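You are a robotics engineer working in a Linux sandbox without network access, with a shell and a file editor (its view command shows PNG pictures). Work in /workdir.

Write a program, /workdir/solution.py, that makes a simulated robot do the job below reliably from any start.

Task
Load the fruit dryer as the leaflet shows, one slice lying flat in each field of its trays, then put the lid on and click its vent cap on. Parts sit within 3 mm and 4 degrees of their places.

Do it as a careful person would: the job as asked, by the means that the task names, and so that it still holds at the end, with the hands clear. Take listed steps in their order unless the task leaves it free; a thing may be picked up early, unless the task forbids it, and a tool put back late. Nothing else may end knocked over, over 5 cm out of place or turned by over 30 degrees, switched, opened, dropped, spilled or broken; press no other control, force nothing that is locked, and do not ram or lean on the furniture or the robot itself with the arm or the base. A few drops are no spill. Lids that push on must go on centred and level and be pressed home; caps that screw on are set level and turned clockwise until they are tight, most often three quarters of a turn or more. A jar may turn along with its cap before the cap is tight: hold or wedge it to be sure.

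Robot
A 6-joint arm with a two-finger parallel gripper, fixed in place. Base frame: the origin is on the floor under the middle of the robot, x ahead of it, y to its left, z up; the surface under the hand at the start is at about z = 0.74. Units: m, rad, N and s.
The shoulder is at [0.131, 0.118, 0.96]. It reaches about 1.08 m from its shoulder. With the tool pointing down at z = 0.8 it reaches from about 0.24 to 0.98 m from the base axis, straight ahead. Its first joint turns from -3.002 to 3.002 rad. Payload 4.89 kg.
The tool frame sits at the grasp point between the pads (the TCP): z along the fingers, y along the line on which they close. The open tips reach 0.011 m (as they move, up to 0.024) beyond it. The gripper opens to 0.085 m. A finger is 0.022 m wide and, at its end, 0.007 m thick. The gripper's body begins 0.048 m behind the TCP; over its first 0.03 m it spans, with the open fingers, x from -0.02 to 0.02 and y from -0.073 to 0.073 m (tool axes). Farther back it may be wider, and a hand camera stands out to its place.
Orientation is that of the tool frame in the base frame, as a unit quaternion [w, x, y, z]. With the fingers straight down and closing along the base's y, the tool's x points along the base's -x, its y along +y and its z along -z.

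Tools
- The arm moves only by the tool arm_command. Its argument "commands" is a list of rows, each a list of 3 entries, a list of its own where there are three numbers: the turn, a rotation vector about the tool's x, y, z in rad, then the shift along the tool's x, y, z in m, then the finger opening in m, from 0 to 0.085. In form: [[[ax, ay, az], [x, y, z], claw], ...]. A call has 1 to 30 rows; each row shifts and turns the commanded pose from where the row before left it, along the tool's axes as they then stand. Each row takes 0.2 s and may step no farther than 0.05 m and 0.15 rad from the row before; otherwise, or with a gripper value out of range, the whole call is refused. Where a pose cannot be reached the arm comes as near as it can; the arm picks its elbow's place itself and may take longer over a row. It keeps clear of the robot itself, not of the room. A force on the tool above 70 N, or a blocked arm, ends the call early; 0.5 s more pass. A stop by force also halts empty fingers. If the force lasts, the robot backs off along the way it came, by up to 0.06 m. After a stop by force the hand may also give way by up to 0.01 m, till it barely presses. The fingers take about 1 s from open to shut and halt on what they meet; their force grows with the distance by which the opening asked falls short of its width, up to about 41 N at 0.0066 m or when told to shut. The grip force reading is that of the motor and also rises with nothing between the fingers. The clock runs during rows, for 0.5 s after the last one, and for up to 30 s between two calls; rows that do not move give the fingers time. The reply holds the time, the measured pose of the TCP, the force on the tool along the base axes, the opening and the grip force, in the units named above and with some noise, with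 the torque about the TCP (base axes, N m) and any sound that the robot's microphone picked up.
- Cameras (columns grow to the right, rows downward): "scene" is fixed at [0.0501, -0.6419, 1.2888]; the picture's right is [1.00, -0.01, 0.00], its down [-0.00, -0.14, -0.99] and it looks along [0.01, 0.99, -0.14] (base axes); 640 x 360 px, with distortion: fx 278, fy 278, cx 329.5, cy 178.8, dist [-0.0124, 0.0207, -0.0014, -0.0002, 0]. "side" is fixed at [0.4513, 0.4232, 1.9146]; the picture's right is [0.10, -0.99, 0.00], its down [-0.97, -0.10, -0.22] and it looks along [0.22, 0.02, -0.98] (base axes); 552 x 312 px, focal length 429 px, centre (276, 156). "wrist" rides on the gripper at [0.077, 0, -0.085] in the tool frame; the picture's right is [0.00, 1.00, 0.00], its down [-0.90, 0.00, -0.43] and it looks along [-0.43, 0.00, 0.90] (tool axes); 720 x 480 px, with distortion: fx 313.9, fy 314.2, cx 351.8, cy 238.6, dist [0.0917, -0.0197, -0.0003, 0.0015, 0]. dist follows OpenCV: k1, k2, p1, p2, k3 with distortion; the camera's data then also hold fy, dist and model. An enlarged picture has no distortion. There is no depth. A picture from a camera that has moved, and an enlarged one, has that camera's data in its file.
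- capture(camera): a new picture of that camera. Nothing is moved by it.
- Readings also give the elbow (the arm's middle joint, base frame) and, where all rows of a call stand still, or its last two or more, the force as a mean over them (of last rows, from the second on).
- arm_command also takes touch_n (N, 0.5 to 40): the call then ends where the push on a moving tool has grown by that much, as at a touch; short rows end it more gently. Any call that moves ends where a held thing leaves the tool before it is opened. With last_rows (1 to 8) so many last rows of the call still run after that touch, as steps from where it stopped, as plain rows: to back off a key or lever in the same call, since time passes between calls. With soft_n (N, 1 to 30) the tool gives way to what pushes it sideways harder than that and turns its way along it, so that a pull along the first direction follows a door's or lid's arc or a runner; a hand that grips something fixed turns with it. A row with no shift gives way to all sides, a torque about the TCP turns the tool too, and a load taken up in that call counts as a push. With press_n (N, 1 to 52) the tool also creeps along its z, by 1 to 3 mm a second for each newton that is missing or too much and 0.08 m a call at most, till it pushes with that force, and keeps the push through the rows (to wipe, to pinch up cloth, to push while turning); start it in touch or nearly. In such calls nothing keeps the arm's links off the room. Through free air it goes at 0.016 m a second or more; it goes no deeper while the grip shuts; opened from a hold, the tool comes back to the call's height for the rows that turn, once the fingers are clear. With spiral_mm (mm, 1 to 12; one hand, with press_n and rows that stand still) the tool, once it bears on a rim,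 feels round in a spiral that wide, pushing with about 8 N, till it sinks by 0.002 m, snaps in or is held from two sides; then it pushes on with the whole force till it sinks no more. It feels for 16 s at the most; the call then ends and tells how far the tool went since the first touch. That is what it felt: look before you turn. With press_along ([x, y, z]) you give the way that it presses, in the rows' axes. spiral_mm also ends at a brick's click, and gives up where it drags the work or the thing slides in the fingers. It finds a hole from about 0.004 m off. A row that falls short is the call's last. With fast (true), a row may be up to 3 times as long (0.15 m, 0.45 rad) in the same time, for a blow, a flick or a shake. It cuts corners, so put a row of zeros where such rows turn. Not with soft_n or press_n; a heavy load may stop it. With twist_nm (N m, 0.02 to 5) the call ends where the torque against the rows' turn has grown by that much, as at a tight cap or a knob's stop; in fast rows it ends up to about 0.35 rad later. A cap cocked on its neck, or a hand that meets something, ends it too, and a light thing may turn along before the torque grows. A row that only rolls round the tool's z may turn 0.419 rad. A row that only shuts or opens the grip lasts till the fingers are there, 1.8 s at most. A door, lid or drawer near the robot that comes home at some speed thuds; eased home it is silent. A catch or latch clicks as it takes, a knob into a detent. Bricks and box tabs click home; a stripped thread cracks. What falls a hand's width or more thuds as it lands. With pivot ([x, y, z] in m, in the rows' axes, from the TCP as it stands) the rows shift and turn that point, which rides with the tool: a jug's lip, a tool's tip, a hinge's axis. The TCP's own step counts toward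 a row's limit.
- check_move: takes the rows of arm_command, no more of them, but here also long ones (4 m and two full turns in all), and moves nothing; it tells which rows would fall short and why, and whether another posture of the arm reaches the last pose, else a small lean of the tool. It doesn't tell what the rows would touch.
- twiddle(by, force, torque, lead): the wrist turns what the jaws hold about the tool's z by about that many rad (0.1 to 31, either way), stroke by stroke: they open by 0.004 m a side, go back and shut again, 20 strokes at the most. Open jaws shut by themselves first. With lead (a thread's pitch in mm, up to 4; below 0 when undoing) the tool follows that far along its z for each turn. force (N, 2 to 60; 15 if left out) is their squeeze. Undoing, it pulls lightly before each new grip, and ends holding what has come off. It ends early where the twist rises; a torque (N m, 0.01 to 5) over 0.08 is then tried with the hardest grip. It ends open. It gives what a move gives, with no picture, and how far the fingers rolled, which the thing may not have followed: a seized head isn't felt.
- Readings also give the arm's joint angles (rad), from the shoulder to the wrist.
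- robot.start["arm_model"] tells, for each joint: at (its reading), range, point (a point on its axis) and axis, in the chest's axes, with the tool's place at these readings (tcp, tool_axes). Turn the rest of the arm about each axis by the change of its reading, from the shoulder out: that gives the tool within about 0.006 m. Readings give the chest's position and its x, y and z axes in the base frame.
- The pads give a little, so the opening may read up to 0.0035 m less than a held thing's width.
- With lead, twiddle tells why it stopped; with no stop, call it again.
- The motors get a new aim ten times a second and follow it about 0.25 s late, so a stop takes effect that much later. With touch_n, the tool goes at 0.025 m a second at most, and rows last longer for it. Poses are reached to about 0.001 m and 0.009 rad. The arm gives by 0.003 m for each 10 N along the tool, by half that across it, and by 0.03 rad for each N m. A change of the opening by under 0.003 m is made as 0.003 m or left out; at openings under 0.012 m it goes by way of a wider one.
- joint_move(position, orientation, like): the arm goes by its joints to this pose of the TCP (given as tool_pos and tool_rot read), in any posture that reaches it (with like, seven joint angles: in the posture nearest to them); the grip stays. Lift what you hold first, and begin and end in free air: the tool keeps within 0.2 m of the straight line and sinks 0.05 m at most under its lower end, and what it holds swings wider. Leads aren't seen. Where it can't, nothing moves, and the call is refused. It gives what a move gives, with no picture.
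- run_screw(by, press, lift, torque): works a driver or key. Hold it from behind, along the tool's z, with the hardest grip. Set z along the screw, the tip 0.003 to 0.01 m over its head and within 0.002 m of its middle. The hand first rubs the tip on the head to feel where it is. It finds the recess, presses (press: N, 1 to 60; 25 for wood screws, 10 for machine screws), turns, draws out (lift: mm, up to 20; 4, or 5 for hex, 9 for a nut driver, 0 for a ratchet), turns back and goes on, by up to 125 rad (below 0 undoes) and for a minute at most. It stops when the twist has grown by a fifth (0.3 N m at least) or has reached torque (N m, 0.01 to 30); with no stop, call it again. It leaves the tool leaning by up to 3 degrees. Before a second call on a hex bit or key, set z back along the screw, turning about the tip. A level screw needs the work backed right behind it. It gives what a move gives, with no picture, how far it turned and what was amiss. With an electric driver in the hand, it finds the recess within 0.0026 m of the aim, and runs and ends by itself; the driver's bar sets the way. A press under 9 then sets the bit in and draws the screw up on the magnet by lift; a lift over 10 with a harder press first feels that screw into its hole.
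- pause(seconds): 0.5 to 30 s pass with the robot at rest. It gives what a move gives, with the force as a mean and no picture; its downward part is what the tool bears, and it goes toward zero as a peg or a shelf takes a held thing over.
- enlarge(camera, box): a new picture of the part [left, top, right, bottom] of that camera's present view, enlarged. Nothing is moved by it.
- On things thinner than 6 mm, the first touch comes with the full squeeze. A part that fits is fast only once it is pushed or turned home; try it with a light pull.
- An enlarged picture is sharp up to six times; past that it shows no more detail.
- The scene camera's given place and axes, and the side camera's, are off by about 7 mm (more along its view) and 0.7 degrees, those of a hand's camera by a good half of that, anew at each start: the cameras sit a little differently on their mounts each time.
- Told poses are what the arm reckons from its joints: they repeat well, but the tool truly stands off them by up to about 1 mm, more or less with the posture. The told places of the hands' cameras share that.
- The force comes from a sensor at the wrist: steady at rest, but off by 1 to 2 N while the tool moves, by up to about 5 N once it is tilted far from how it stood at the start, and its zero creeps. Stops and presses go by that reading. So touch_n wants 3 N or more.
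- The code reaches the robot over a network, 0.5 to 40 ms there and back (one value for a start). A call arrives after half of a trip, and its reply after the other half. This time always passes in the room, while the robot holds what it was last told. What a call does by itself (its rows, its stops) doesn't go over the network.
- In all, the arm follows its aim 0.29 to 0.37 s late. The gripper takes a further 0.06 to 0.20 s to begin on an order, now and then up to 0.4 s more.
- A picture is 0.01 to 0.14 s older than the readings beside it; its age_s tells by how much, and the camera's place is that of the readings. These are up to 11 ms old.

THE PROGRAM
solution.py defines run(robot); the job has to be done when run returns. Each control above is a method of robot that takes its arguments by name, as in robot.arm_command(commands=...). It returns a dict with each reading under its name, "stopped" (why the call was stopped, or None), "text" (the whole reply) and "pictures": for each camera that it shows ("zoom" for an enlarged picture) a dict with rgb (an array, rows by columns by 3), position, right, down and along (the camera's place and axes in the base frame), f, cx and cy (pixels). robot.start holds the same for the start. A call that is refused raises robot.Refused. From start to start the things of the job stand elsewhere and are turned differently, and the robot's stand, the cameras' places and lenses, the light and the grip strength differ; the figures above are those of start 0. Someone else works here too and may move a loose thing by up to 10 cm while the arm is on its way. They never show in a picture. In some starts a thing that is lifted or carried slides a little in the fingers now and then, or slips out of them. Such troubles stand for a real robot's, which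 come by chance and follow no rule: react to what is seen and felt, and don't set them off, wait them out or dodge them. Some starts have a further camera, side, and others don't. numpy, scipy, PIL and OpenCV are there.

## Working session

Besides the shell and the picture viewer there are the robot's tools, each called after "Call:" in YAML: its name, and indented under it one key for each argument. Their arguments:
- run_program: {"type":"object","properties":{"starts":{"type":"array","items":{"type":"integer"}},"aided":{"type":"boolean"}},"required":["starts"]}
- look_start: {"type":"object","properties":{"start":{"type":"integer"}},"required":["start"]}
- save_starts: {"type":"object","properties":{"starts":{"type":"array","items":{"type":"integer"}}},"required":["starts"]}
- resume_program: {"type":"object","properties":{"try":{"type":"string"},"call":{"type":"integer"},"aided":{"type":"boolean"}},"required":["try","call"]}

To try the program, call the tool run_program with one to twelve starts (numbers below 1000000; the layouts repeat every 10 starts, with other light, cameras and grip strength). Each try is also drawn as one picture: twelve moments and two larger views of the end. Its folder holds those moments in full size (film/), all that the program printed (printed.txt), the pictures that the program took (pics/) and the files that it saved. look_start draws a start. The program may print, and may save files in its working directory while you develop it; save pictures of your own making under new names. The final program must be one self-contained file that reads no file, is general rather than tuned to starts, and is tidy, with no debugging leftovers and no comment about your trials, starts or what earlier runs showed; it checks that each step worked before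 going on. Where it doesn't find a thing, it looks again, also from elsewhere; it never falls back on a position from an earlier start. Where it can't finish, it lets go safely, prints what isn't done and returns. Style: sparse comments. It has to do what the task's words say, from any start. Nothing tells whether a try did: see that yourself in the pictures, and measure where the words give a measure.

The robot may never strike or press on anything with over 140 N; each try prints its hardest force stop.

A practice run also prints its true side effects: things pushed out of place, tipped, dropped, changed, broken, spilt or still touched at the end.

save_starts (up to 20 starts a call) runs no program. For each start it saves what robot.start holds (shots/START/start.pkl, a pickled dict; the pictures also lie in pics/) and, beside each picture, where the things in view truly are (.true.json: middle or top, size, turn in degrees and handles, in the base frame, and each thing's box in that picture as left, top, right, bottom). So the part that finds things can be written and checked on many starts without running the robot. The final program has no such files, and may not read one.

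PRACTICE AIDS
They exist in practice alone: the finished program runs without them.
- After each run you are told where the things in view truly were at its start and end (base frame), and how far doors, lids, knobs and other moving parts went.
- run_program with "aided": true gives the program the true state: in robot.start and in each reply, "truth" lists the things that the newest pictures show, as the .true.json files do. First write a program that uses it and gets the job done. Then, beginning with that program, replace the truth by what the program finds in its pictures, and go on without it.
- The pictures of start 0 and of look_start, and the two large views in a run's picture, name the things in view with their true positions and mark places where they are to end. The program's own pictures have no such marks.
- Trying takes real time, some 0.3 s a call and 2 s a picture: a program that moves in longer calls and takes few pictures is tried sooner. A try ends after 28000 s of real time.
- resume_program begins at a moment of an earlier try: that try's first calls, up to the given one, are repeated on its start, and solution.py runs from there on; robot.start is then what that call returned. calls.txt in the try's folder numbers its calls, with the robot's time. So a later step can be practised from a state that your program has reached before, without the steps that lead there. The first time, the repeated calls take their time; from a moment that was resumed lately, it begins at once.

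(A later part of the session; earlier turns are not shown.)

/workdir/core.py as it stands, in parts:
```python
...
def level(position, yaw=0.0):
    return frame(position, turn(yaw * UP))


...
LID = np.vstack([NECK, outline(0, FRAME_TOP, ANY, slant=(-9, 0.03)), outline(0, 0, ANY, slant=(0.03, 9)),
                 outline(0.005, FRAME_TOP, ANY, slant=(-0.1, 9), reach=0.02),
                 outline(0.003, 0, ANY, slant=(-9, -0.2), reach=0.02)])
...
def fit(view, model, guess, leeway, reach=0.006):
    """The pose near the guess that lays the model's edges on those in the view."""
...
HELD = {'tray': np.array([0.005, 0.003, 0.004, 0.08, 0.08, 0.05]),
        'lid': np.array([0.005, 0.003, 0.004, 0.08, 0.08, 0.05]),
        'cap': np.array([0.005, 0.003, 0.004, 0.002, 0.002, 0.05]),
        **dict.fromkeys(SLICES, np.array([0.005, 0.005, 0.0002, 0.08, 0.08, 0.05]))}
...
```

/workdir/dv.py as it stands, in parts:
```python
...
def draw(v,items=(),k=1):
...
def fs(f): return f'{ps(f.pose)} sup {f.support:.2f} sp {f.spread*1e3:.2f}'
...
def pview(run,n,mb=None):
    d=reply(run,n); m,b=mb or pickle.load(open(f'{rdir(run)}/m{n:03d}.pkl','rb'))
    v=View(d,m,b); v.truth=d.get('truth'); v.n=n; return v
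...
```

Call:
run_program:
  starts: [4120,7731,2562,9083,3344,6615,1896,5227,8458,7019,31572,64283]

```text
start 4120: the program ran to its end; ended at 559 s after 269 calls; force stops 0; side effects: none; picture: runs/029_start4120/film.png
truly, at the start (base frame, m): fruit dryer base middle [0.765, 0.45, 0.771], turned -95.0 degrees; drying tray middle [0.564, 0.706, 0.756], turned -89.0 degrees; pineapple ring middle [0.793, 0.259, 0.757], turned -91.0 degrees; pineapple ring middle [0.708, 0.176, 0.757], turned -24.0 degrees; pineapple ring middle [0.54, 0.093, 0.757], turned 43.0 degrees; pineapple ring middle [0.792, 0.091, 0.757], turned 110.0 degrees; pineapple ring middle [0.625, 0.26, 0.757], turned 177.0 degrees; pineapple ring middle [0.54, 0.177, 0.757], turned -116.0 degrees; drying tray middle [0.764, 0.715, 0.756], turned -89.0 degrees; orange slice middle [0.708, 0.092, 0.757], turned -91.0 degrees; orange slice middle [0.541, 0.261, 0.757], turned -24.0 degrees; orange slice middle [0.792, 0.175, 0.757], turned 43.0 degrees; kiwi slice middle [0.709, 0.26, 0.757], turned 110.0 degrees; kiwi slice middle [0.624, 0.092, 0.757], turned 177.0 degrees; kiwi slice middle [0.624, 0.176, 0.757], turned -116.0 degrees; dryer lid middle [0.568, 0.44, 0.758], turned -90.0 degrees
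truly, at the end (base frame, m): fruit dryer base middle [0.765, 0.45, 0.771], turned -95.0 degrees; drying tray middle [0.769, 0.449, 0.814], turned -95.0 degrees; pineapple ring middle [0.802, 0.372, 0.812], turned -91.0 degrees; pineapple ring middle [0.731, 0.453, 0.812], turned -24.0 degrees; pineapple ring middle [0.816, 0.518, 0.812], turned 44.0 degrees; pineapple ring middle [0.724, 0.38, 0.812], turned 153.0 degrees; pineapple ring middle [0.808, 0.446, 0.812], turned 177.0 degrees; pineapple ring middle [0.738, 0.526, 0.812], turned -116.0 degrees; drying tray middle [0.769, 0.448, 0.842], turned -95.0 degrees; orange slice middle [0.808, 0.445, 0.84], turned -90.0 degrees; orange slice middle [0.815, 0.52, 0.84], turned -24.0 degrees; orange slice middle [0.801, 0.371, 0.84], turned 44.0 degrees; kiwi slice middle [0.723, 0.38, 0.84], turned 111.0 degrees; kiwi slice middle [0.736, 0.526, 0.84], turned 177.0 degrees; kiwi slice middle [0.73, 0.452, 0.84], turned -116.0 degrees; dryer lid middle [0.768, 0.448, 0.872], turned -95.0 degrees
The dryer is loaded and closed.
calls {'pic': 85, 'call': 269} real 873 cpu 49

start 7731: the program ran to its end; ended at 542 s after 261 calls; force stops 0; side effects: none; picture: runs/029_start7731/film.png
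truly, at the start (base frame, m): fruit dryer base middle [0.769, 0.439, 0.771], turned -89.0 degrees; drying tray middle [0.554, 0.72, 0.756], turned -89.0 degrees; pineapple ring middle [0.762, 0.258, 0.757], turned -89.0 degrees; pineapple ring middle [0.68, 0.171, 0.757], turned -22.0 degrees; pineapple ring middle [0.515, 0.083, 0.757], turned 45.0 degrees; pineapple ring middle [0.767, 0.09, 0.757], turned 112.0 degrees; pineapple ring middle [0.594, 0.253, 0.757], turned 179.0 degrees; pineapple ring middle [0.512, 0.167, 0.757], turned -114.0 degrees; drying tray middle [0.775, 0.705, 0.756], turned -99.0 degrees; orange slice middle [0.683, 0.088, 0.757], turned -89.0 degrees; orange slice middle [0.51, 0.251, 0.757], turned -22.0 degrees; orange slice middle [0.764, 0.174, 0.757], turned 45.0 degrees; kiwi slice middle [0.678, 0.255, 0.757], turned 112.0 degrees; kiwi slice middle [0.599, 0.085, 0.757], turned 179.0 degrees; kiwi slice middle [0.596, 0.169, 0.757], turned -114.0 degrees; dryer lid middle [0.568, 0.44, 0.758], turned -90.0 degrees
truly, at the end (base frame, m): fruit dryer base middle [0.769, 0.439, 0.771], turned -89.0 degrees; drying tray middle [0.774, 0.439, 0.814], turned -89.0 degrees; pineapple ring middle [0.737, 0.364, 0.812], turned -103.0 degrees; pineapple ring middle [0.736, 0.438, 0.812], turned -22.0 degrees; pineapple ring middle [0.81, 0.514, 0.812], turned 40.0 degrees; pineapple ring middle [0.815, 0.367, 0.812], turned 113.0 degrees; pineapple ring middle [0.811, 0.44, 0.812], turned 180.0 degrees; pineapple ring middle [0.732, 0.513, 0.812], turned -114.0 degrees; drying tray middle [0.773, 0.44, 0.842], turned -89.0 degrees; orange slice middle [0.812, 0.441, 0.84], turned -88.0 degrees; orange slice middle [0.81, 0.516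, 0.84], turned -24.0 degrees; orange slice middle [0.814, 0.367, 0.84], turned 45.0 degrees; kiwi slice middle [0.736, 0.365, 0.84], turned 126.0 degrees; kiwi slice middle [0.733, 0.513, 0.84], turned 179.0 degrees; kiwi slice middle [0.734, 0.438, 0.84], turned -114.0 degrees; dryer lid middle [0.773, 0.44, 0.872], turned -89.0 degrees
The dryer is loaded and closed.
calls {'pic': 83, 'call': 261} real 828 cpu 49

start 2562: the program ran to its end; ended at 607 s after 300 calls; force stops 0; side effects: none; picture: runs/029_start2562/film.png
truly, at the start (base frame, m): fruit dryer base middle [0.765, 0.456, 0.771], turned -89.0 degrees; drying tray middle [0.565, 0.708, 0.756], turned -95.0 degrees; pineapple ring middle [0.797, 0.253, 0.757], turned -87.0 degrees; pineapple ring middle [0.718, 0.164, 0.757], turned -20.0 degrees; pineapple ring middle [0.556, 0.071, 0.757], turned 47.0 degrees; pineapple ring middle [0.807, 0.086, 0.757], turned 114.0 degrees; pineapple ring middle [0.629, 0.243, 0.757], turned -179.0 degrees; pineapple ring middle [0.55, 0.154, 0.757], turned -112.0 degrees; drying tray middle [0.782, 0.719, 0.756], turned -87.0 degrees; orange slice middle [0.723, 0.081, 0.757], turned -87.0 degrees; orange slice middle [0.545, 0.238, 0.757], turned -20.0 degrees; orange slice middle [0.802, 0.169, 0.757], turned 47.0 degrees; kiwi slice middle [0.713, 0.248, 0.757], turned 114.0 degrees; kiwi slice middle [0.639, 0.076, 0.757], turned -179.0 degrees; kiwi slice middle [0.634, 0.159, 0.757], turned -112.0 degrees; dryer lid middle [0.568, 0.44, 0.758], turned -90.0 degrees
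truly, at the end (base frame, m): fruit dryer base middle [0.765, 0.456, 0.771], turned -89.0 degrees; drying tray middle [0.77, 0.456, 0.814], turned -89.0 degrees; pineapple ring middle [0.812, 0.383, 0.812], turned -80.0 degrees; pineapple ring middle [0.73, 0.455, 0.812], turned -20.0 degrees; pineapple ring middle [0.808, 0.53, 0.812], turned 47.0 degrees; pineapple ring middle [0.733, 0.381, 0.812], turned 121.0 degrees; pineapple ring middle [0.809, 0.457, 0.812], turned -179.0 degrees; pineapple ring middle [0.731, 0.529, 0.812], turned -112.0 degrees; drying tray middle [0.77, 0.456, 0.842], turned -89.0 degrees; orange slice middle [0.81, 0.457, 0.84], turned -80.0 degrees; orange slice middle [0.808, 0.532, 0.84], turned -13.0 degrees; orange slice middle [0.81, 0.384, 0.84], turned 54.0 degrees; kiwi slice middle [0.732, 0.381, 0.84], turned 121.0 degrees; kiwi slice middle [0.729, 0.53, 0.84], turned -172.0 degrees; kiwi slice middle [0.731, 0.455, 0.84], turned -104.0 degrees; dryer lid middle [0.77, 0.456, 0.872], turned -89.0 degrees
Looking again: a slice of pineapple does not lie flat
Looking again: a slice of pineapple does not lie flat
The dryer is loaded and closed.
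calls {'pic': 96, 'call': 300} real 927 cpu 67

start 9083: the program ran to its end; ended at 529 s after 259 calls; force stops 0; side effects: none; picture: runs/029_start9083/film.png
truly, at the start (base frame, m): fruit dryer base middle [0.76, 0.44, 0.771], turned -90.0 degrees; drying tray middle [0.584, 0.721, 0.756], turned -91.0 degrees; pineapple ring middle [0.76, 0.258, 0.757], turned -90.0 degrees; pineapple ring middle [0.676, 0.174, 0.757], turned -23.0 degrees; pineapple ring middle [0.508, 0.091, 0.757], turned 44.0 degrees; pineapple ring middle [0.76, 0.09, 0.757], turned 111.0 degrees; pineapple ring middle [0.592, 0.258, 0.757], turned 178.0 degrees; pineapple ring middle [0.508, 0.175, 0.757], turned -115.0 degrees; drying tray middle [0.778, 0.713, 0.756], turned -84.0 degrees; orange slice middle [0.676, 0.09, 0.757], turned -90.0 degrees; orange slice middle [0.508, 0.259, 0.757], turned -23.0 degrees; orange slice middle [0.76, 0.174, 0.757], turned 44.0 degrees; kiwi slice middle [0.676, 0.258, 0.757], turned 111.0 degrees; kiwi slice middle [0.592, 0.09, 0.757], turned 178.0 degrees; kiwi slice middle [0.592, 0.174, 0.757], turned -115.0 degrees; dryer lid middle [0.57, 0.441, 0.758], turned -89.0 degrees
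truly, at the end (base frame, m): fruit dryer base middle [0.759, 0.441, 0.771], turned -89.0 degrees; drying tray middle [0.763, 0.441, 0.814], turned -89.0 degrees; pineapple ring middle [0.725, 0.367, 0.812], turned -104.0 degrees; pineapple ring middle [0.724, 0.441, 0.812], turned -23.0 degrees; pineapple ring middle [0.801, 0.515, 0.812], turned 45.0 degrees; pineapple ring middle [0.803, 0.368, 0.812], turned 111.0 degrees; pineapple ring middle [0.802, 0.442, 0.812], turned 178.0 degrees; pineapple ring middle [0.724, 0.515, 0.812], turned -115.0 degrees; drying tray middle [0.763, 0.441, 0.842], turned -89.0 degrees; orange slice middle [0.801, 0.442, 0.84], turned -90.0 degrees; orange slice middle [0.801, 0.516, 0.84], turned -23.0 degrees; orange slice middle [0.803, 0.368, 0.84], turned 44.0 degrees; kiwi slice middle [0.725, 0.366, 0.84], turned 125.0 degrees; kiwi slice middle [0.723, 0.513, 0.84], turned 178.0 degrees; kiwi slice middle [0.724, 0.44, 0.84], turned -116.0 degrees; dryer lid middle [0.763, 0.44, 0.872], turned -89.0 degrees
The dryer is loaded and closed.
calls {'pic': 83, 'call': 259} real 805 cpu 49

start 3344: the program ran to its end; ended at 529 s after 270 calls; force stops 0; side effects: none; picture: runs/029_start3344/film.png
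truly, at the start (base frame, m): fruit dryer base middle [0.767, 0.432, 0.771], turned -86.0 degrees; drying tray middle [0.565, 0.715, 0.756], turned -91.0 degrees; pineapple ring middle [0.799, 0.244, 0.757], turned -90.0 degrees; pineapple ring middle [0.714, 0.161, 0.757], turned -23.0 degrees; pineapple ring middle [0.545, 0.078, 0.757], turned 44.0 degrees; pineapple ring middle [0.797, 0.076, 0.757], turned 111.0 degrees; pineapple ring middle [0.631, 0.246, 0.757], turned 178.0 degrees; pineapple ring middle [0.546, 0.162, 0.757], turned -115.0 degrees; drying tray middle [0.768, 0.691, 0.756], turned -92.0 degrees; orange slice middle [0.713, 0.077, 0.757], turned -90.0 degrees; orange slice middle [0.547, 0.246, 0.757], turned -23.0 degrees; orange slice middle [0.798, 0.16, 0.757], turned 44.0 degrees; kiwi slice middle [0.715, 0.245, 0.757], turned 111.0 degrees; kiwi slice middle [0.629, 0.078, 0.757], turned 178.0 degrees; kiwi slice middle [0.63, 0.162, 0.757], turned -115.0 degrees; dryer lid middle [0.568, 0.444, 0.758], turned -91.0 degrees
truly, at the end (base frame, m): fruit dryer base middle [0.767, 0.432, 0.771], turned -86.0 degrees; drying tray middle [0.771, 0.432, 0.814], turned -86.0 degrees; pineapple ring middle [0.738, 0.356, 0.812], turned -90.0 degrees; pineapple ring middle [0.732, 0.43, 0.812], turned -25.0 degrees; pineapple ring middle [0.805, 0.51, 0.812], turned 43.0 degrees; pineapple ring middle [0.815, 0.362, 0.812], turned 111.0 degrees; pineapple ring middle [0.809, 0.435, 0.812], turned 178.0 degrees; pineapple ring middle [0.727, 0.503, 0.812], turned -116.0 degrees; drying tray middle [0.771, 0.432, 0.842], turned -86.0 degrees; orange slice middle [0.811, 0.435, 0.84], turned -91.0 degrees; orange slice middle [0.805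, 0.509, 0.84], turned -24.0 degrees; orange slice middle [0.815, 0.361, 0.84], turned 43.0 degrees; kiwi slice middle [0.737, 0.355, 0.84], turned -149.0 degrees; kiwi slice middle [0.727, 0.503, 0.84], turned 173.0 degrees; kiwi slice middle [0.733, 0.429, 0.84], turned -116.0 degrees; dryer lid middle [0.772, 0.432, 0.872], turned -86.0 degrees
The dryer is loaded and closed.
calls {'pic': 85, 'call': 270} real 805 cpu 49

start 6615: the program ran to its end; ended at 551 s after 275 calls; force stops 0; side effects: none; picture: runs/029_start6615/film.png
truly, at the start (base frame, m): fruit dryer base middle [0.768, 0.424, 0.771], turned -89.0 degrees; drying tray middle [0.571, 0.699, 0.756], turned -91.0 degrees; pineapple ring middle [0.791, 0.242, 0.757], turned -90.0 degrees; pineapple ring middle [0.707, 0.157, 0.757], turned -23.0 degrees; pineapple ring middle [0.539, 0.073, 0.757], turned 44.0 degrees; pineapple ring middle [0.791, 0.074, 0.757], turned 111.0 degrees; pineapple ring middle [0.623, 0.241, 0.757], turned 178.0 degrees; pineapple ring middle [0.539, 0.157, 0.757], turned -115.0 degrees; drying tray middle [0.769, 0.707, 0.756], turned -92.0 degrees; orange slice middle [0.707, 0.073, 0.757], turned -90.0 degrees; orange slice middle [0.539, 0.241, 0.757], turned -23.0 degrees; orange slice middle [0.791, 0.158, 0.757], turned 44.0 degrees; kiwi slice middle [0.707, 0.241, 0.757], turned 111.0 degrees; kiwi slice middle [0.623, 0.073, 0.757], turned 178.0 degrees; kiwi slice middle [0.623, 0.157, 0.757], turned -115.0 degrees; dryer lid middle [0.574, 0.436, 0.758], turned -86.0 degrees
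truly, at the end (base frame, m): fruit dryer base middle [0.77, 0.424, 0.771], turned -88.0 degrees; drying tray middle [0.775, 0.424, 0.814], turned -88.0 degrees; pineapple ring middle [0.817, 0.351, 0.812], turned -104.0 degrees; pineapple ring middle [0.737, 0.423, 0.812], turned -23.0 degrees; pineapple ring middle [0.811, 0.499, 0.812], turned 45.0 degrees; pineapple ring middle [0.739, 0.349, 0.812], turned 112.0 degrees; pineapple ring middle [0.815, 0.425, 0.812], turned -180.0 degrees; pineapple ring middle [0.733, 0.496, 0.812], turned -114.0 degrees; drying tray middle [0.775, 0.424, 0.842], turned -88.0 degrees; orange slice middle [0.815, 0.425, 0.84], turned -90.0 degrees; orange slice middle [0.813, 0.499, 0.84], turned -23.0 degrees; orange slice middle [0.818, 0.351, 0.84], turned 44.0 degrees; kiwi slice middle [0.739, 0.348, 0.84], turned 125.0 degrees; kiwi slice middle [0.735, 0.496, 0.84], turned 178.0 degrees; kiwi slice middle [0.736, 0.422, 0.84], turned -115.0 degrees; dryer lid middle [0.775, 0.424, 0.872], turned -88.0 degrees
The dryer is loaded and closed.
calls {'pic': 85, 'call': 275} real 870 cpu 50

start 1896: the program ran to its end; ended at 612 s after 304 calls; force stops 0; side effects: none; picture: runs/029_start1896/film.png
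truly, at the start (base frame, m): fruit dryer base middle [0.775, 0.456, 0.771], turned -89.0 degrees; drying tray middle [0.566, 0.722, 0.756], turned -89.0 degrees; pineapple ring middle [0.815, 0.261, 0.757], turned -91.0 degrees; pineapple ring middle [0.731, 0.178, 0.757], turned -24.0 degrees; pineapple ring middle [0.562, 0.095, 0.757], turned 43.0 degrees; pineapple ring middle [0.814, 0.093, 0.757], turned 110.0 degrees; pineapple ring middle [0.647, 0.263, 0.757], turned 177.0 degrees; pineapple ring middle [0.563, 0.179, 0.757], turned -116.0 degrees; drying tray middle [0.774, 0.714, 0.756], turned -89.0 degrees; orange slice middle [0.73, 0.094, 0.757], turned -91.0 degrees; orange slice middle [0.563, 0.263, 0.757], turned -24.0 degrees; orange slice middle [0.815, 0.177, 0.757], turned 43.0 degrees; kiwi slice middle [0.731, 0.262, 0.757], turned 110.0 degrees; kiwi slice middle [0.646, 0.095, 0.757], turned 177.0 degrees; kiwi slice middle [0.647, 0.179, 0.757], turned -116.0 degrees; dryer lid middle [0.579, 0.448, 0.758], turned -93.0 degrees
truly, at the end (base frame, m): fruit dryer base middle [0.775, 0.456, 0.771], turned -89.0 degrees; drying tray middle [0.779, 0.456, 0.814], turned -89.0 degrees; pineapple ring middle [0.82, 0.383, 0.812], turned -90.0 degrees; pineapple ring middle [0.74, 0.455, 0.812], turned -24.0 degrees; pineapple ring middle [0.817, 0.532, 0.812], turned 44.0 degrees; pineapple ring middle [0.743, 0.381, 0.812], turned 111.0 degrees; pineapple ring middle [0.82, 0.457, 0.812], turned 178.0 degrees; pineapple ring middle [0.739, 0.53, 0.812], turned -116.0 degrees; drying tray middle [0.779, 0.457, 0.842], turned -89.0 degrees; orange slice middle [0.819, 0.458, 0.84], turned -91.0 degrees; orange slice middle [0.817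, 0.531, 0.84], turned -24.0 degrees; orange slice middle [0.82, 0.383, 0.84], turned 40.0 degrees; kiwi slice middle [0.741, 0.381, 0.84], turned 106.0 degrees; kiwi slice middle [0.738, 0.531, 0.84], turned 178.0 degrees; kiwi slice middle [0.741, 0.456, 0.84], turned -128.0 degrees; dryer lid middle [0.778, 0.456, 0.872], turned -89.0 degrees
Looking again: the kiwi does not lie in the fingers as it should
The dryer is loaded and closed.
calls {'pic': 99, 'call': 304} real 933 cpu 64

start 5227: the program ran to its end; ended at 532 s after 268 calls; force stops 0; side effects: none; picture: runs/029_start5227/film.png
truly, at the start (base frame, m): fruit dryer base middle [0.763, 0.455, 0.771], turned -92.0 degrees; drying tray middle [0.558, 0.717, 0.756], turned -93.0 degrees; pineapple ring middle [0.762, 0.255, 0.757], turned -87.0 degrees; pineapple ring middle [0.683, 0.167, 0.757], turned -20.0 degrees; pineapple ring middle [0.52, 0.073, 0.757], turned 47.0 degrees; pineapple ring middle [0.772, 0.088, 0.757], turned 114.0 degrees; pineapple ring middle [0.594, 0.246, 0.757], turned -179.0 degrees; pineapple ring middle [0.515, 0.157, 0.757], turned -112.0 degrees; drying tray middle [0.775, 0.72, 0.756], turned -89.0 degrees; orange slice middle [0.688, 0.083, 0.757], turned -87.0 degrees; orange slice middle [0.511, 0.241, 0.757], turned -20.0 degrees; orange slice middle [0.767, 0.172, 0.757], turned 47.0 degrees; kiwi slice middle [0.678, 0.251, 0.757], turned 114.0 degrees; kiwi slice middle [0.604, 0.078, 0.757], turned -179.0 degrees; kiwi slice middle [0.599, 0.162, 0.757], turned -112.0 degrees; dryer lid middle [0.566, 0.454, 0.758], turned -91.0 degrees
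truly, at the end (base frame, m): fruit dryer base middle [0.763, 0.455, 0.771], turned -92.0 degrees; drying tray middle [0.768, 0.455, 0.814], turned -92.0 degrees; pineapple ring middle [0.806, 0.379, 0.812], turned -87.0 degrees; pineapple ring middle [0.73, 0.458, 0.812], turned -20.0 degrees; pineapple ring middle [0.809, 0.527, 0.812], turned 47.0 degrees; pineapple ring middle [0.727, 0.383, 0.812], turned 115.0 degrees; pineapple ring middle [0.807, 0.454, 0.812], turned 180.0 degrees; pineapple ring middle [0.732, 0.53, 0.812], turned -112.0 degrees; drying tray middle [0.768, 0.455, 0.842], turned -92.0 degrees; orange slice middle [0.808, 0.454, 0.84], turned -87.0 degrees; orange slice middle [0.81, 0.529, 0.84], turned -20.0 degrees; orange slice middle [0.805, 0.38, 0.84], turned 47.0 degrees; kiwi slice middle [0.726, 0.384, 0.84], turned 114.0 degrees; kiwi slice middle [0.732, 0.531, 0.84], turned -179.0 degrees; kiwi slice middle [0.729, 0.457, 0.84], turned -112.0 degrees; dryer lid middle [0.768, 0.456, 0.872], turned -92.0 degrees
The dryer is loaded and closed.
calls {'pic': 85, 'call': 268} real 837 cpu 50

start 8458: the program ran to its end; ended at 564 s after 285 calls; force stops 0; side effects: none; picture: runs/029_start8458/film.png
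truly, at the start (base frame, m): fruit dryer base middle [0.761, 0.429, 0.771], turned -89.0 degrees; drying tray middle [0.577, 0.713, 0.756], turned -89.0 degrees; pineapple ring middle [0.761, 0.25, 0.757], turned -87.0 degrees; pineapple ring middle [0.681, 0.162, 0.757], turned -20.0 degrees; pineapple ring middle [0.517, 0.071, 0.757], turned 47.0 degrees; pineapple ring middle [0.769, 0.082, 0.757], turned 114.0 degrees; pineapple ring middle [0.593, 0.242, 0.757], turned -179.0 degrees; pineapple ring middle [0.513, 0.155, 0.757], turned -112.0 degrees; drying tray middle [0.777, 0.7, 0.756], turned -83.0 degrees; orange slice middle [0.685, 0.078, 0.757], turned -87.0 degrees; orange slice middle [0.51, 0.239, 0.757], turned -20.0 degrees; orange slice middle [0.765, 0.166, 0.757], turned 47.0 degrees; kiwi slice middle [0.677, 0.246, 0.757], turned 114.0 degrees; kiwi slice middle [0.601, 0.074, 0.757], turned -179.0 degrees; kiwi slice middle [0.597, 0.158, 0.757], turned -112.0 degrees; dryer lid middle [0.56, 0.449, 0.758], turned -89.0 degrees
truly, at the end (base frame, m): fruit dryer base middle [0.761, 0.429, 0.771], turned -89.0 degrees; drying tray middle [0.766, 0.43, 0.814], turned -89.0 degrees; pineapple ring middle [0.728, 0.356, 0.812], turned -102.0 degrees; pineapple ring middle [0.726, 0.429, 0.812], turned -21.0 degrees; pineapple ring middle [0.803, 0.505, 0.812], turned 47.0 degrees; pineapple ring middle [0.806, 0.358, 0.812], turned 114.0 degrees; pineapple ring middle [0.804, 0.431, 0.812], turned -179.0 degrees; pineapple ring middle [0.725, 0.503, 0.812], turned -113.0 degrees; drying tray middle [0.765, 0.43, 0.842], turned -89.0 degrees; orange slice middle [0.804, 0.431, 0.84], turned -91.0 degrees; orange slice middle [0.803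, 0.506, 0.84], turned -20.0 degrees; orange slice middle [0.806, 0.357, 0.84], turned 43.0 degrees; kiwi slice middle [0.727, 0.356, 0.84], turned 125.0 degrees; kiwi slice middle [0.725, 0.503, 0.84], turned -179.0 degrees; kiwi slice middle [0.727, 0.429, 0.84], turned -117.0 degrees; dryer lid middle [0.765, 0.43, 0.872], turned -89.0 degrees
Looking again: the orange does not lie in the fingers as it should
The dryer is loaded and closed.
calls {'pic': 91, 'call': 285} real 873 cpu 56

start 7019: the program ran to its end; ended at 1156 s after 517 calls; force stops 0; side effects: none; picture: runs/029_start7019/film.png
truly, at the start (base frame, m): fruit dryer base middle [0.763, 0.455, 0.771], turned -90.0 degrees; drying tray middle [0.555, 0.718, 0.756], turned -92.0 degrees; pineapple ring middle [0.777, 0.241, 0.757], turned -93.0 degrees; pineapple ring middle [0.689, 0.161, 0.757], turned -26.0 degrees; pineapple ring middle [0.517, 0.086, 0.757], turned 41.0 degrees; pineapple ring middle [0.768, 0.073, 0.757], turned 108.0 degrees; pineapple ring middle [0.609, 0.249, 0.757], turned 175.0 degrees; pineapple ring middle [0.521, 0.17, 0.757], turned -118.0 degrees; drying tray middle [0.767, 0.71, 0.756], turned -90.0 degrees; orange slice middle [0.684, 0.077, 0.757], turned -93.0 degrees; orange slice middle [0.525, 0.254, 0.757], turned -26.0 degrees; orange slice middle [0.773, 0.157, 0.757], turned 41.0 degrees; kiwi slice middle [0.693, 0.245, 0.757], turned 108.0 degrees; kiwi slice middle [0.6, 0.081, 0.757], turned 175.0 degrees; kiwi slice middle [0.605, 0.165, 0.757], turned -118.0 degrees; dryer lid middle [0.565, 0.439, 0.758], turned -97.0 degrees
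truly, at the end (base frame, m): fruit dryer base middle [0.763, 0.455, 0.771], turned -90.0 degrees; drying tray middle [0.767, 0.455, 0.814], turned -90.0 degrees; pineapple ring middle [0.806, 0.381, 0.812], turned -97.0 degrees; pineapple ring middle [0.728, 0.455, 0.812], turned -30.0 degrees; pineapple ring middle [0.807, 0.528, 0.812], turned 41.0 degrees; pineapple ring middle [0.728, 0.381, 0.812], turned 104.0 degrees; pineapple ring middle [0.806, 0.455, 0.812], turned 175.0 degrees; pineapple ring middle [0.729, 0.53, 0.812], turned -118.0 degrees; drying tray middle [0.767, 0.455, 0.842], turned -90.0 degrees; orange slice middle [0.805, 0.455, 0.84], turned -98.0 degrees; orange slice middle [0.805, 0.53, 0.84], turned -30.0 degrees; orange slice middle [0.806, 0.381, 0.84], turned 37.0 degrees; kiwi slice middle [0.728, 0.381, 0.84], turned 104.0 degrees; kiwi slice middle [0.727, 0.53, 0.84], turned 171.0 degrees; kiwi slice middle [0.728, 0.455, 0.84], turned -123.0 degrees; dryer lid middle [0.565, 0.44, 0.758], turned -97.0 degrees
Looking again: the fingers met something above the pineapple
Looking again: the lid does not lie in the fingers as it should
Looking again: the lid does not lie in the fingers as it should
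Looking again: the lid does not lie in the fingers as it should
Looking again: the lid does not lie in the fingers as it should
Looking again: the lid does not lie in the fingers as it should
Looking again: the lid does not lie in the fingers as it should
Looking again: the lid does not lie in the fingers as it should
Looking again: the lid does not lie in the fingers as it should
Looking again: the lid does not lie in the fingers as it should
Looking again: the lid does not lie in the fingers as it should
Looking again: the lid does not lie in the fingers as it should
Looking again: the lid does not lie in the fingers as it should
Not done: put the lid on, put the cap on, click the cap home
calls {'pic': 172, 'call': 517} real 1624 cpu 263

start 31572: the program ran to its end; ended at 587 s after 289 calls; force stops 0; side effects: none; picture: runs/029_start31572/film.png
truly, at the start (base frame, m): fruit dryer base middle [0.765, 0.456, 0.771], turned -89.0 degrees; drying tray middle [0.565, 0.708, 0.756], turned -95.0 degrees; pineapple ring middle [0.797, 0.253, 0.757], turned -87.0 degrees; pineapple ring middle [0.718, 0.164, 0.757], turned -20.0 degrees; pineapple ring middle [0.556, 0.071, 0.757], turned 47.0 degrees; pineapple ring middle [0.807, 0.086, 0.757], turned 114.0 degrees; pineapple ring middle [0.629, 0.243, 0.757], turned -179.0 degrees; pineapple ring middle [0.55, 0.154, 0.757], turned -112.0 degrees; drying tray middle [0.782, 0.719, 0.756], turned -87.0 degrees; orange slice middle [0.723, 0.081, 0.757], turned -87.0 degrees; orange slice middle [0.545, 0.238, 0.757], turned -20.0 degrees; orange slice middle [0.802, 0.169, 0.757], turned 47.0 degrees; kiwi slice middle [0.713, 0.248, 0.757], turned 114.0 degrees; kiwi slice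 middle [0.639, 0.076, 0.757], turned -179.0 degrees; kiwi slice middle [0.634, 0.159, 0.757], turned -112.0 degrees; dryer lid middle [0.568, 0.44, 0.758], turned -90.0 degrees
truly, at the end (base frame, m): fruit dryer base middle [0.765, 0.456, 0.771], turned -89.0 degrees; drying tray middle [0.769, 0.457, 0.814], turned -89.0 degrees; pineapple ring middle [0.811, 0.384, 0.812], turned -90.0 degrees; pineapple ring middle [0.73, 0.456, 0.812], turned -24.0 degrees; pineapple ring middle [0.806, 0.531, 0.812], turned 43.0 degrees; pineapple ring middle [0.732, 0.382, 0.812], turned 110.0 degrees; pineapple ring middle [0.809, 0.458, 0.812], turned 178.0 degrees; pineapple ring middle [0.729, 0.53, 0.812], turned -116.0 degrees; drying tray middle [0.769, 0.457, 0.842], turned -89.0 degrees; orange slice middle [0.808, 0.458, 0.84], turned -91.0 degrees; orange slice middle [0.808, 0.533, 0.84], turned -23.0 degrees; orange slice middle [0.811, 0.385, 0.84], turned 44.0 degrees; kiwi slice middle [0.732, 0.383, 0.84], turned 110.0 degrees; kiwi slice middle [0.73, 0.531, 0.84], turned 177.0 degrees; kiwi slice middle [0.731, 0.457, 0.84], turned -116.0 degrees; dryer lid middle [0.769, 0.457, 0.872], turned -89.0 degrees
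Looking again: the tray does not lie in the fingers as it should
The dryer is loaded and closed.
calls {'pic': 93, 'call': 289} real 882 cpu 64

start 64283: the program ran to its end; ended at 608 s after 299 calls; force stops 0; side effects: none; picture: runs/029_start64283/film.png
truly, at the start (base frame, m): fruit dryer base middle [0.76, 0.44, 0.771], turned -90.0 degrees; drying tray middle [0.584, 0.721, 0.756], turned -91.0 degrees; pineapple ring middle [0.76, 0.258, 0.757], turned -90.0 degrees; pineapple ring middle [0.676, 0.174, 0.757], turned -23.0 degrees; pineapple ring middle [0.508, 0.091, 0.757], turned 44.0 degrees; pineapple ring middle [0.76, 0.09, 0.757], turned 111.0 degrees; pineapple ring middle [0.592, 0.258, 0.757], turned 178.0 degrees; pineapple ring middle [0.508, 0.175, 0.757], turned -115.0 degrees; drying tray middle [0.778, 0.713, 0.756], turned -84.0 degrees; orange slice middle [0.676, 0.09, 0.757], turned -90.0 degrees; orange slice middle [0.508, 0.259, 0.757], turned -23.0 degrees; orange slice middle [0.76, 0.174, 0.757], turned 44.0 degrees; kiwi slice middle [0.676, 0.258, 0.757], turned 111.0 degrees; kiwi slice middle [0.592, 0.09, 0.757], turned 178.0 degrees; kiwi slice middle [0.592, 0.174, 0.757], turned -115.0 degrees; dryer lid middle [0.57, 0.441, 0.758], turned -89.0 degrees
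truly, at the end (base frame, m): fruit dryer base middle [0.764, 0.439, 0.771], turned -89.0 degrees; drying tray middle [0.769, 0.439, 0.814], turned -88.0 degrees; pineapple ring middle [0.733, 0.364, 0.812], turned -104.0 degrees; pineapple ring middle [0.731, 0.438, 0.812], turned -23.0 degrees; pineapple ring middle [0.806, 0.514, 0.812], turned 46.0 degrees; pineapple ring middle [0.81, 0.366, 0.812], turned 111.0 degrees; pineapple ring middle [0.808, 0.44, 0.812], turned 180.0 degrees; pineapple ring middle [0.728, 0.512, 0.812], turned -114.0 degrees; drying tray middle [0.77, 0.438, 0.842], turned -89.0 degrees; orange slice middle [0.81, 0.44, 0.84], turned -90.0 degrees; orange slice middle [0.807, 0.514, 0.84], turned -23.0 degrees; orange slice middle [0.811, 0.365, 0.84], turned 44.0 degrees; kiwi slice middle [0.733, 0.363, 0.84], turned 140.0 degrees; kiwi slice middle [0.729, 0.511, 0.84], turned 178.0 degrees; kiwi slice middle [0.731, 0.437, 0.84], turned -115.0 degrees; dryer lid middle [0.77, 0.438, 0.872], turned -88.0 degrees
Looking again: the lid does not lie in the fingers as it should
The dryer is loaded and closed.
calls {'pic': 94, 'call': 299} real 948 cpu 65
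```

```bash
cd /workdir && grep -A400 "stack_up  lid" runs/029_start7019/log.txt | grep -E "fit V.*1136|close_on|check_hold|#.* w 0.02|HUNT" | cut -c1-170 | head -26; echo; grep -E "fit V.*1136" runs/029_start64283/log.txt | tail -9| cut -c1-150; echo; grep -h -A3 "> check_hold" runs/02[6789]*/log.txt | grep "fit V.* 1136" | sed 's/.*sup //' | cut -c1-4 | sort | uniq -c | awk '{printf "%s:%s ",$2,$1}'
```

```text
    fit V82 1136 [0.5647 0.4394 0.7403 y82.8 t0.0] -> [0.5650 0.4394 0.7403 y83.0 t0.1] sup 1.00 sp 0.10
    > close_on  lid [0.5650 0.4394 0.7403 y83.0 t0.0]
      #256 t526.5 n1 [0.5654, 0.4392, 0.7829] F [0.2, 0.1, 0.6] w 0.0279 24.6
    > check_hold 
      fit V83 1136 [0.5650 0.4393 0.7403 y83.0 t0.0] -> [0.5650 0.4393 0.7402 y82.9 t0.1] sup 0.59 sp 0.08
    ! check_hold Mishap('the lid does not lie in the fingers as it should')
    HUNT lid [84, 85, 86, 87] [0.5647 0.4391 0.7395 y82.8 t0.4] 0.7501972555342196 marks [[0.78, 0.75, 0.75, 0.7], [0.0, 0.0, 0.0, 0.0]] truth  cpu 13
    fit V89 1136 [0.5647 0.4391 0.7395 y82.8 t0.0] -> [0.5650 0.4394 0.7403 y82.9 t0.1] sup 1.00 sp 0.10
    > close_on  lid [0.5650 0.4394 0.7403 y82.9 t0.0]
      #275 t569.6 n1 [0.5653, 0.4392, 0.7836] F [0.7, 0.5, 0.1] w 0.0279 24.9
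    > check_hold 
      fit V90 1136 [0.5650 0.4393 0.7403 y82.9 t0.0] -> [0.5651 0.4395 0.7404 y82.8 t0.1] sup 0.55 sp 0.08
    ! check_hold Mishap('the lid does not lie in the fingers as it should')
    HUNT lid [91, 92, 93, 94] [0.5648 0.4393 0.7392 y82.7 t0.5] 0.7533913183099762 marks [[0.78, 0.73, 0.74, 0.71], [0.0, 0.0, 0.0, 0.0]] truth  cpu 13
    fit V96 1136 [0.5648 0.4393 0.7392 y82.7 t0.0] -> [0.5650 0.4396 0.7401 y82.8 t0.1] sup 1.00 sp 0.10
    > close_on  lid [0.5650 0.4396 0.7401 y82.8 t0.0]
      #294 t612.8 n1 [0.5651, 0.4397, 0.7832] F [0.9, -0.7, -0.3] w 0.0279 24.5
    > check_hold 
      fit V97 1136 [0.5650 0.4396 0.7401 y82.8 t0.0] -> [0.5651 0.4398 0.7403 y82.8 t0.1] sup 0.58 sp 0.08
    ! check_hold Mishap('the lid does not lie in the fingers as it should')
    HUNT lid [98, 99, 100, 101] [0.5648 0.4396 0.7398 y82.7 t0.5] 0.750683219745387 marks [[0.78, 0.74, 0.75, 0.69], [0.0, 0.0, 0.0, 0.0]] truth  cpu 15
    > close_on  lid [0.5648 0.4396 0.7398 y82.7 t0.5]
      #309 t658.1 n1 [0.565, 0.4396, 0.7829] F [0.1, 0.2, -0.1] w 0.0279 25.0
      #310 t659.6 n4 [0.5656, 0.4405, 0.8116] F [0.6, 0.0, -2.0] w 0.0279 25.2
        #311 t663.4 n21 [0.5658, 0.4393, 0.7828] F [0.8, -0.2, 0.2] w 0.0279 24.5 stopped in row 16: the force on the tool changed by as much as was asked; the commanded 
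    HUNT lid [102, 103, 104, 105] [0.5655 0.4394 0.7397 y82.7 t0.4] 0.7516929344281368 marks [[0.78, 0.72, 0.76, 0.7], [0.0, 0.0, 0.0, 0.0]] truth  cpu 13

      fit V78 1136 [0.5718 0.4416 0.7404 y90.9 t0.0] -> [0.5717 0.4417 0.7408 y90.9 t0.1] sup 0.96 sp 0.09
      fit V79 1136 [0.5834 0.4414 0.8749 y90.9 t0.1] -> [0.5813 0.4416 0.8736 y91.0 t3.1] sup 0.04 sp 0.91
    fit V85 1136 [0.5832 0.4341 0.7396 y91.0 t0.0] -> [0.5828 0.4343 0.7405 y91.1 t0.1] sup 1.00 sp 0.09
      fit V86 1136 [0.5828 0.4345 0.7405 y91.1 t0.0] -> [0.5826 0.4348 0.7406 y91.1 t0.1] sup 0.92 sp 0.10
      fit V87 1136 [0.7710 0.4387 0.8753 y91.5 t0.2] -> [0.7712 0.4386 0.8756 y91.6 t0.3] sup 0.87 sp 0.10
  fit V88 1136 [0.7711 0.4387 0.8546 y91.5 t0.0] -> [0.7710 0.4389 0.8544 y91.5 t0.2] sup 0.98 sp 0.10
    fit V89 1136 [0.7711 0.4387 0.8546 y-88.5 t0.0] -> [0.7713 0.4387 0.8543 y-88.5 t0.0] sup 0.97 sp 0.10
    fit V93 1136 [0.7713 0.4387 0.8546 y-88.5 t0.0] -> [0.7712 0.4385 0.8546 y-88.5 t0.0] sup 0.79 sp 0.12
    fit V94 1136 [0.7712 0.4385 0.8546 y-88.5 t0.0] -> [0.7710 0.4385 0.8544 y-88.5 t0.0] sup 0.79 sp 0.12

0.04:1 0.11:1 0.52:1 0.54:2 0.55:1 0.56:2 0.57:1 0.58:4 0.59:1 0.60:1 0.61:2 0.62:1 0.64:1 0.65:1 0.66:1 0.72:1 0.73:1 0.74:1 0.81:2 0.82:1 0.83:3 0.84:6 0.85:4 0.86:2 0.87:3 0.88:4 0.89:2 0.90:7 0.91:5 0.92:5 0.93:4 0.94:1 0.95:5 0.96:2 0.98:1 0.99:1 
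```

```bash
cd /workdir && python - <<'E'
from dv import *
v=pview('29/7019',83); p=level((0.5650,0.4393,0.7402),np.radians(82.9))
f=fit(v,LID,p,HELD['lid'],0.01); print(fs(f))
cv2.imwrite('v/a.png',cv2.resize(draw(v,[(LID,f.pose)],k=2),None,fx=0.75,fy=0.75,interpolation=cv2.INTER_AREA)[...,::-1])
E
grep -A3 "> check_hold" runs/02[6789]*/log.txt | grep -E "fit V.* 1136.*sup 0.[5-7]" | grep -v 7019 | sed 's/log.txt.*fit//; s/1136.*->//' | cut -c1-110; for n in 1134 120 ; do grep -h -A3 "> check_hold" runs/02[6789]*/log.txt | grep "fit V.* $n" | sed 's/.*sup //' | cut -c1-3 | sort | uniq -c | awk '{printf "%s:%s ",$2,$1}'; echo; done
```

```text
[0.5650 0.4393 0.7402 yaw 82.93 tilt 0.10] sup 0.59 sp 0.08
runs/026_start1/ V125  [0.5685 0.4401 0.7408 y90.1 t0.1] sup 0.72 sp 0.09
runs/027_start15/ V150  [0.5738 0.4305 0.7408 y93.8 t0.1] sup 0.60 sp 0.10
runs/027_start15/ V158  [0.5744 0.4265 0.7407 y92.5 t0.0] sup 0.62 sp 0.10
runs/027_start3/ V99  [0.5701 0.4415 0.7401 y90.9 t0.1] sup 0.65 sp 0.09
runs/028_start22/ V104  [0.5672 0.4394 0.7402 y90.2 t0.1] sup 0.73 sp 0.10
runs/028_start25/ V94  [0.5753 0.4338 0.7392 y93.7 t0.2] sup 0.74 sp 0.09
runs/029_start2562/ V88  [0.5684 0.4400 0.7402 y90.0 t0.0] sup 0.66 sp 0.09
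runs/029_start31572/ V85  [0.5672 0.4394 0.7389 y89.7 t0.1] sup 0.61 sp 0.09
runs/029_start7731/ V75  [0.5683 0.4421 0.7406 y90.0 t0.2] sup 0.64 sp 0.08
runs/029_start7731/ V76  [0.7735 0.4414 0.8752 y91.4 t0.2] sup 0.61 sp 0.09
0.1:2 0.2:1 0.3:4 0.4:8 0.5:1 0.9:38 1.0:117 
0.3:1 0.4:7 0.5:9 0.6:6 0.7:15 0.8:37 0.9:137 1.0:308 
```

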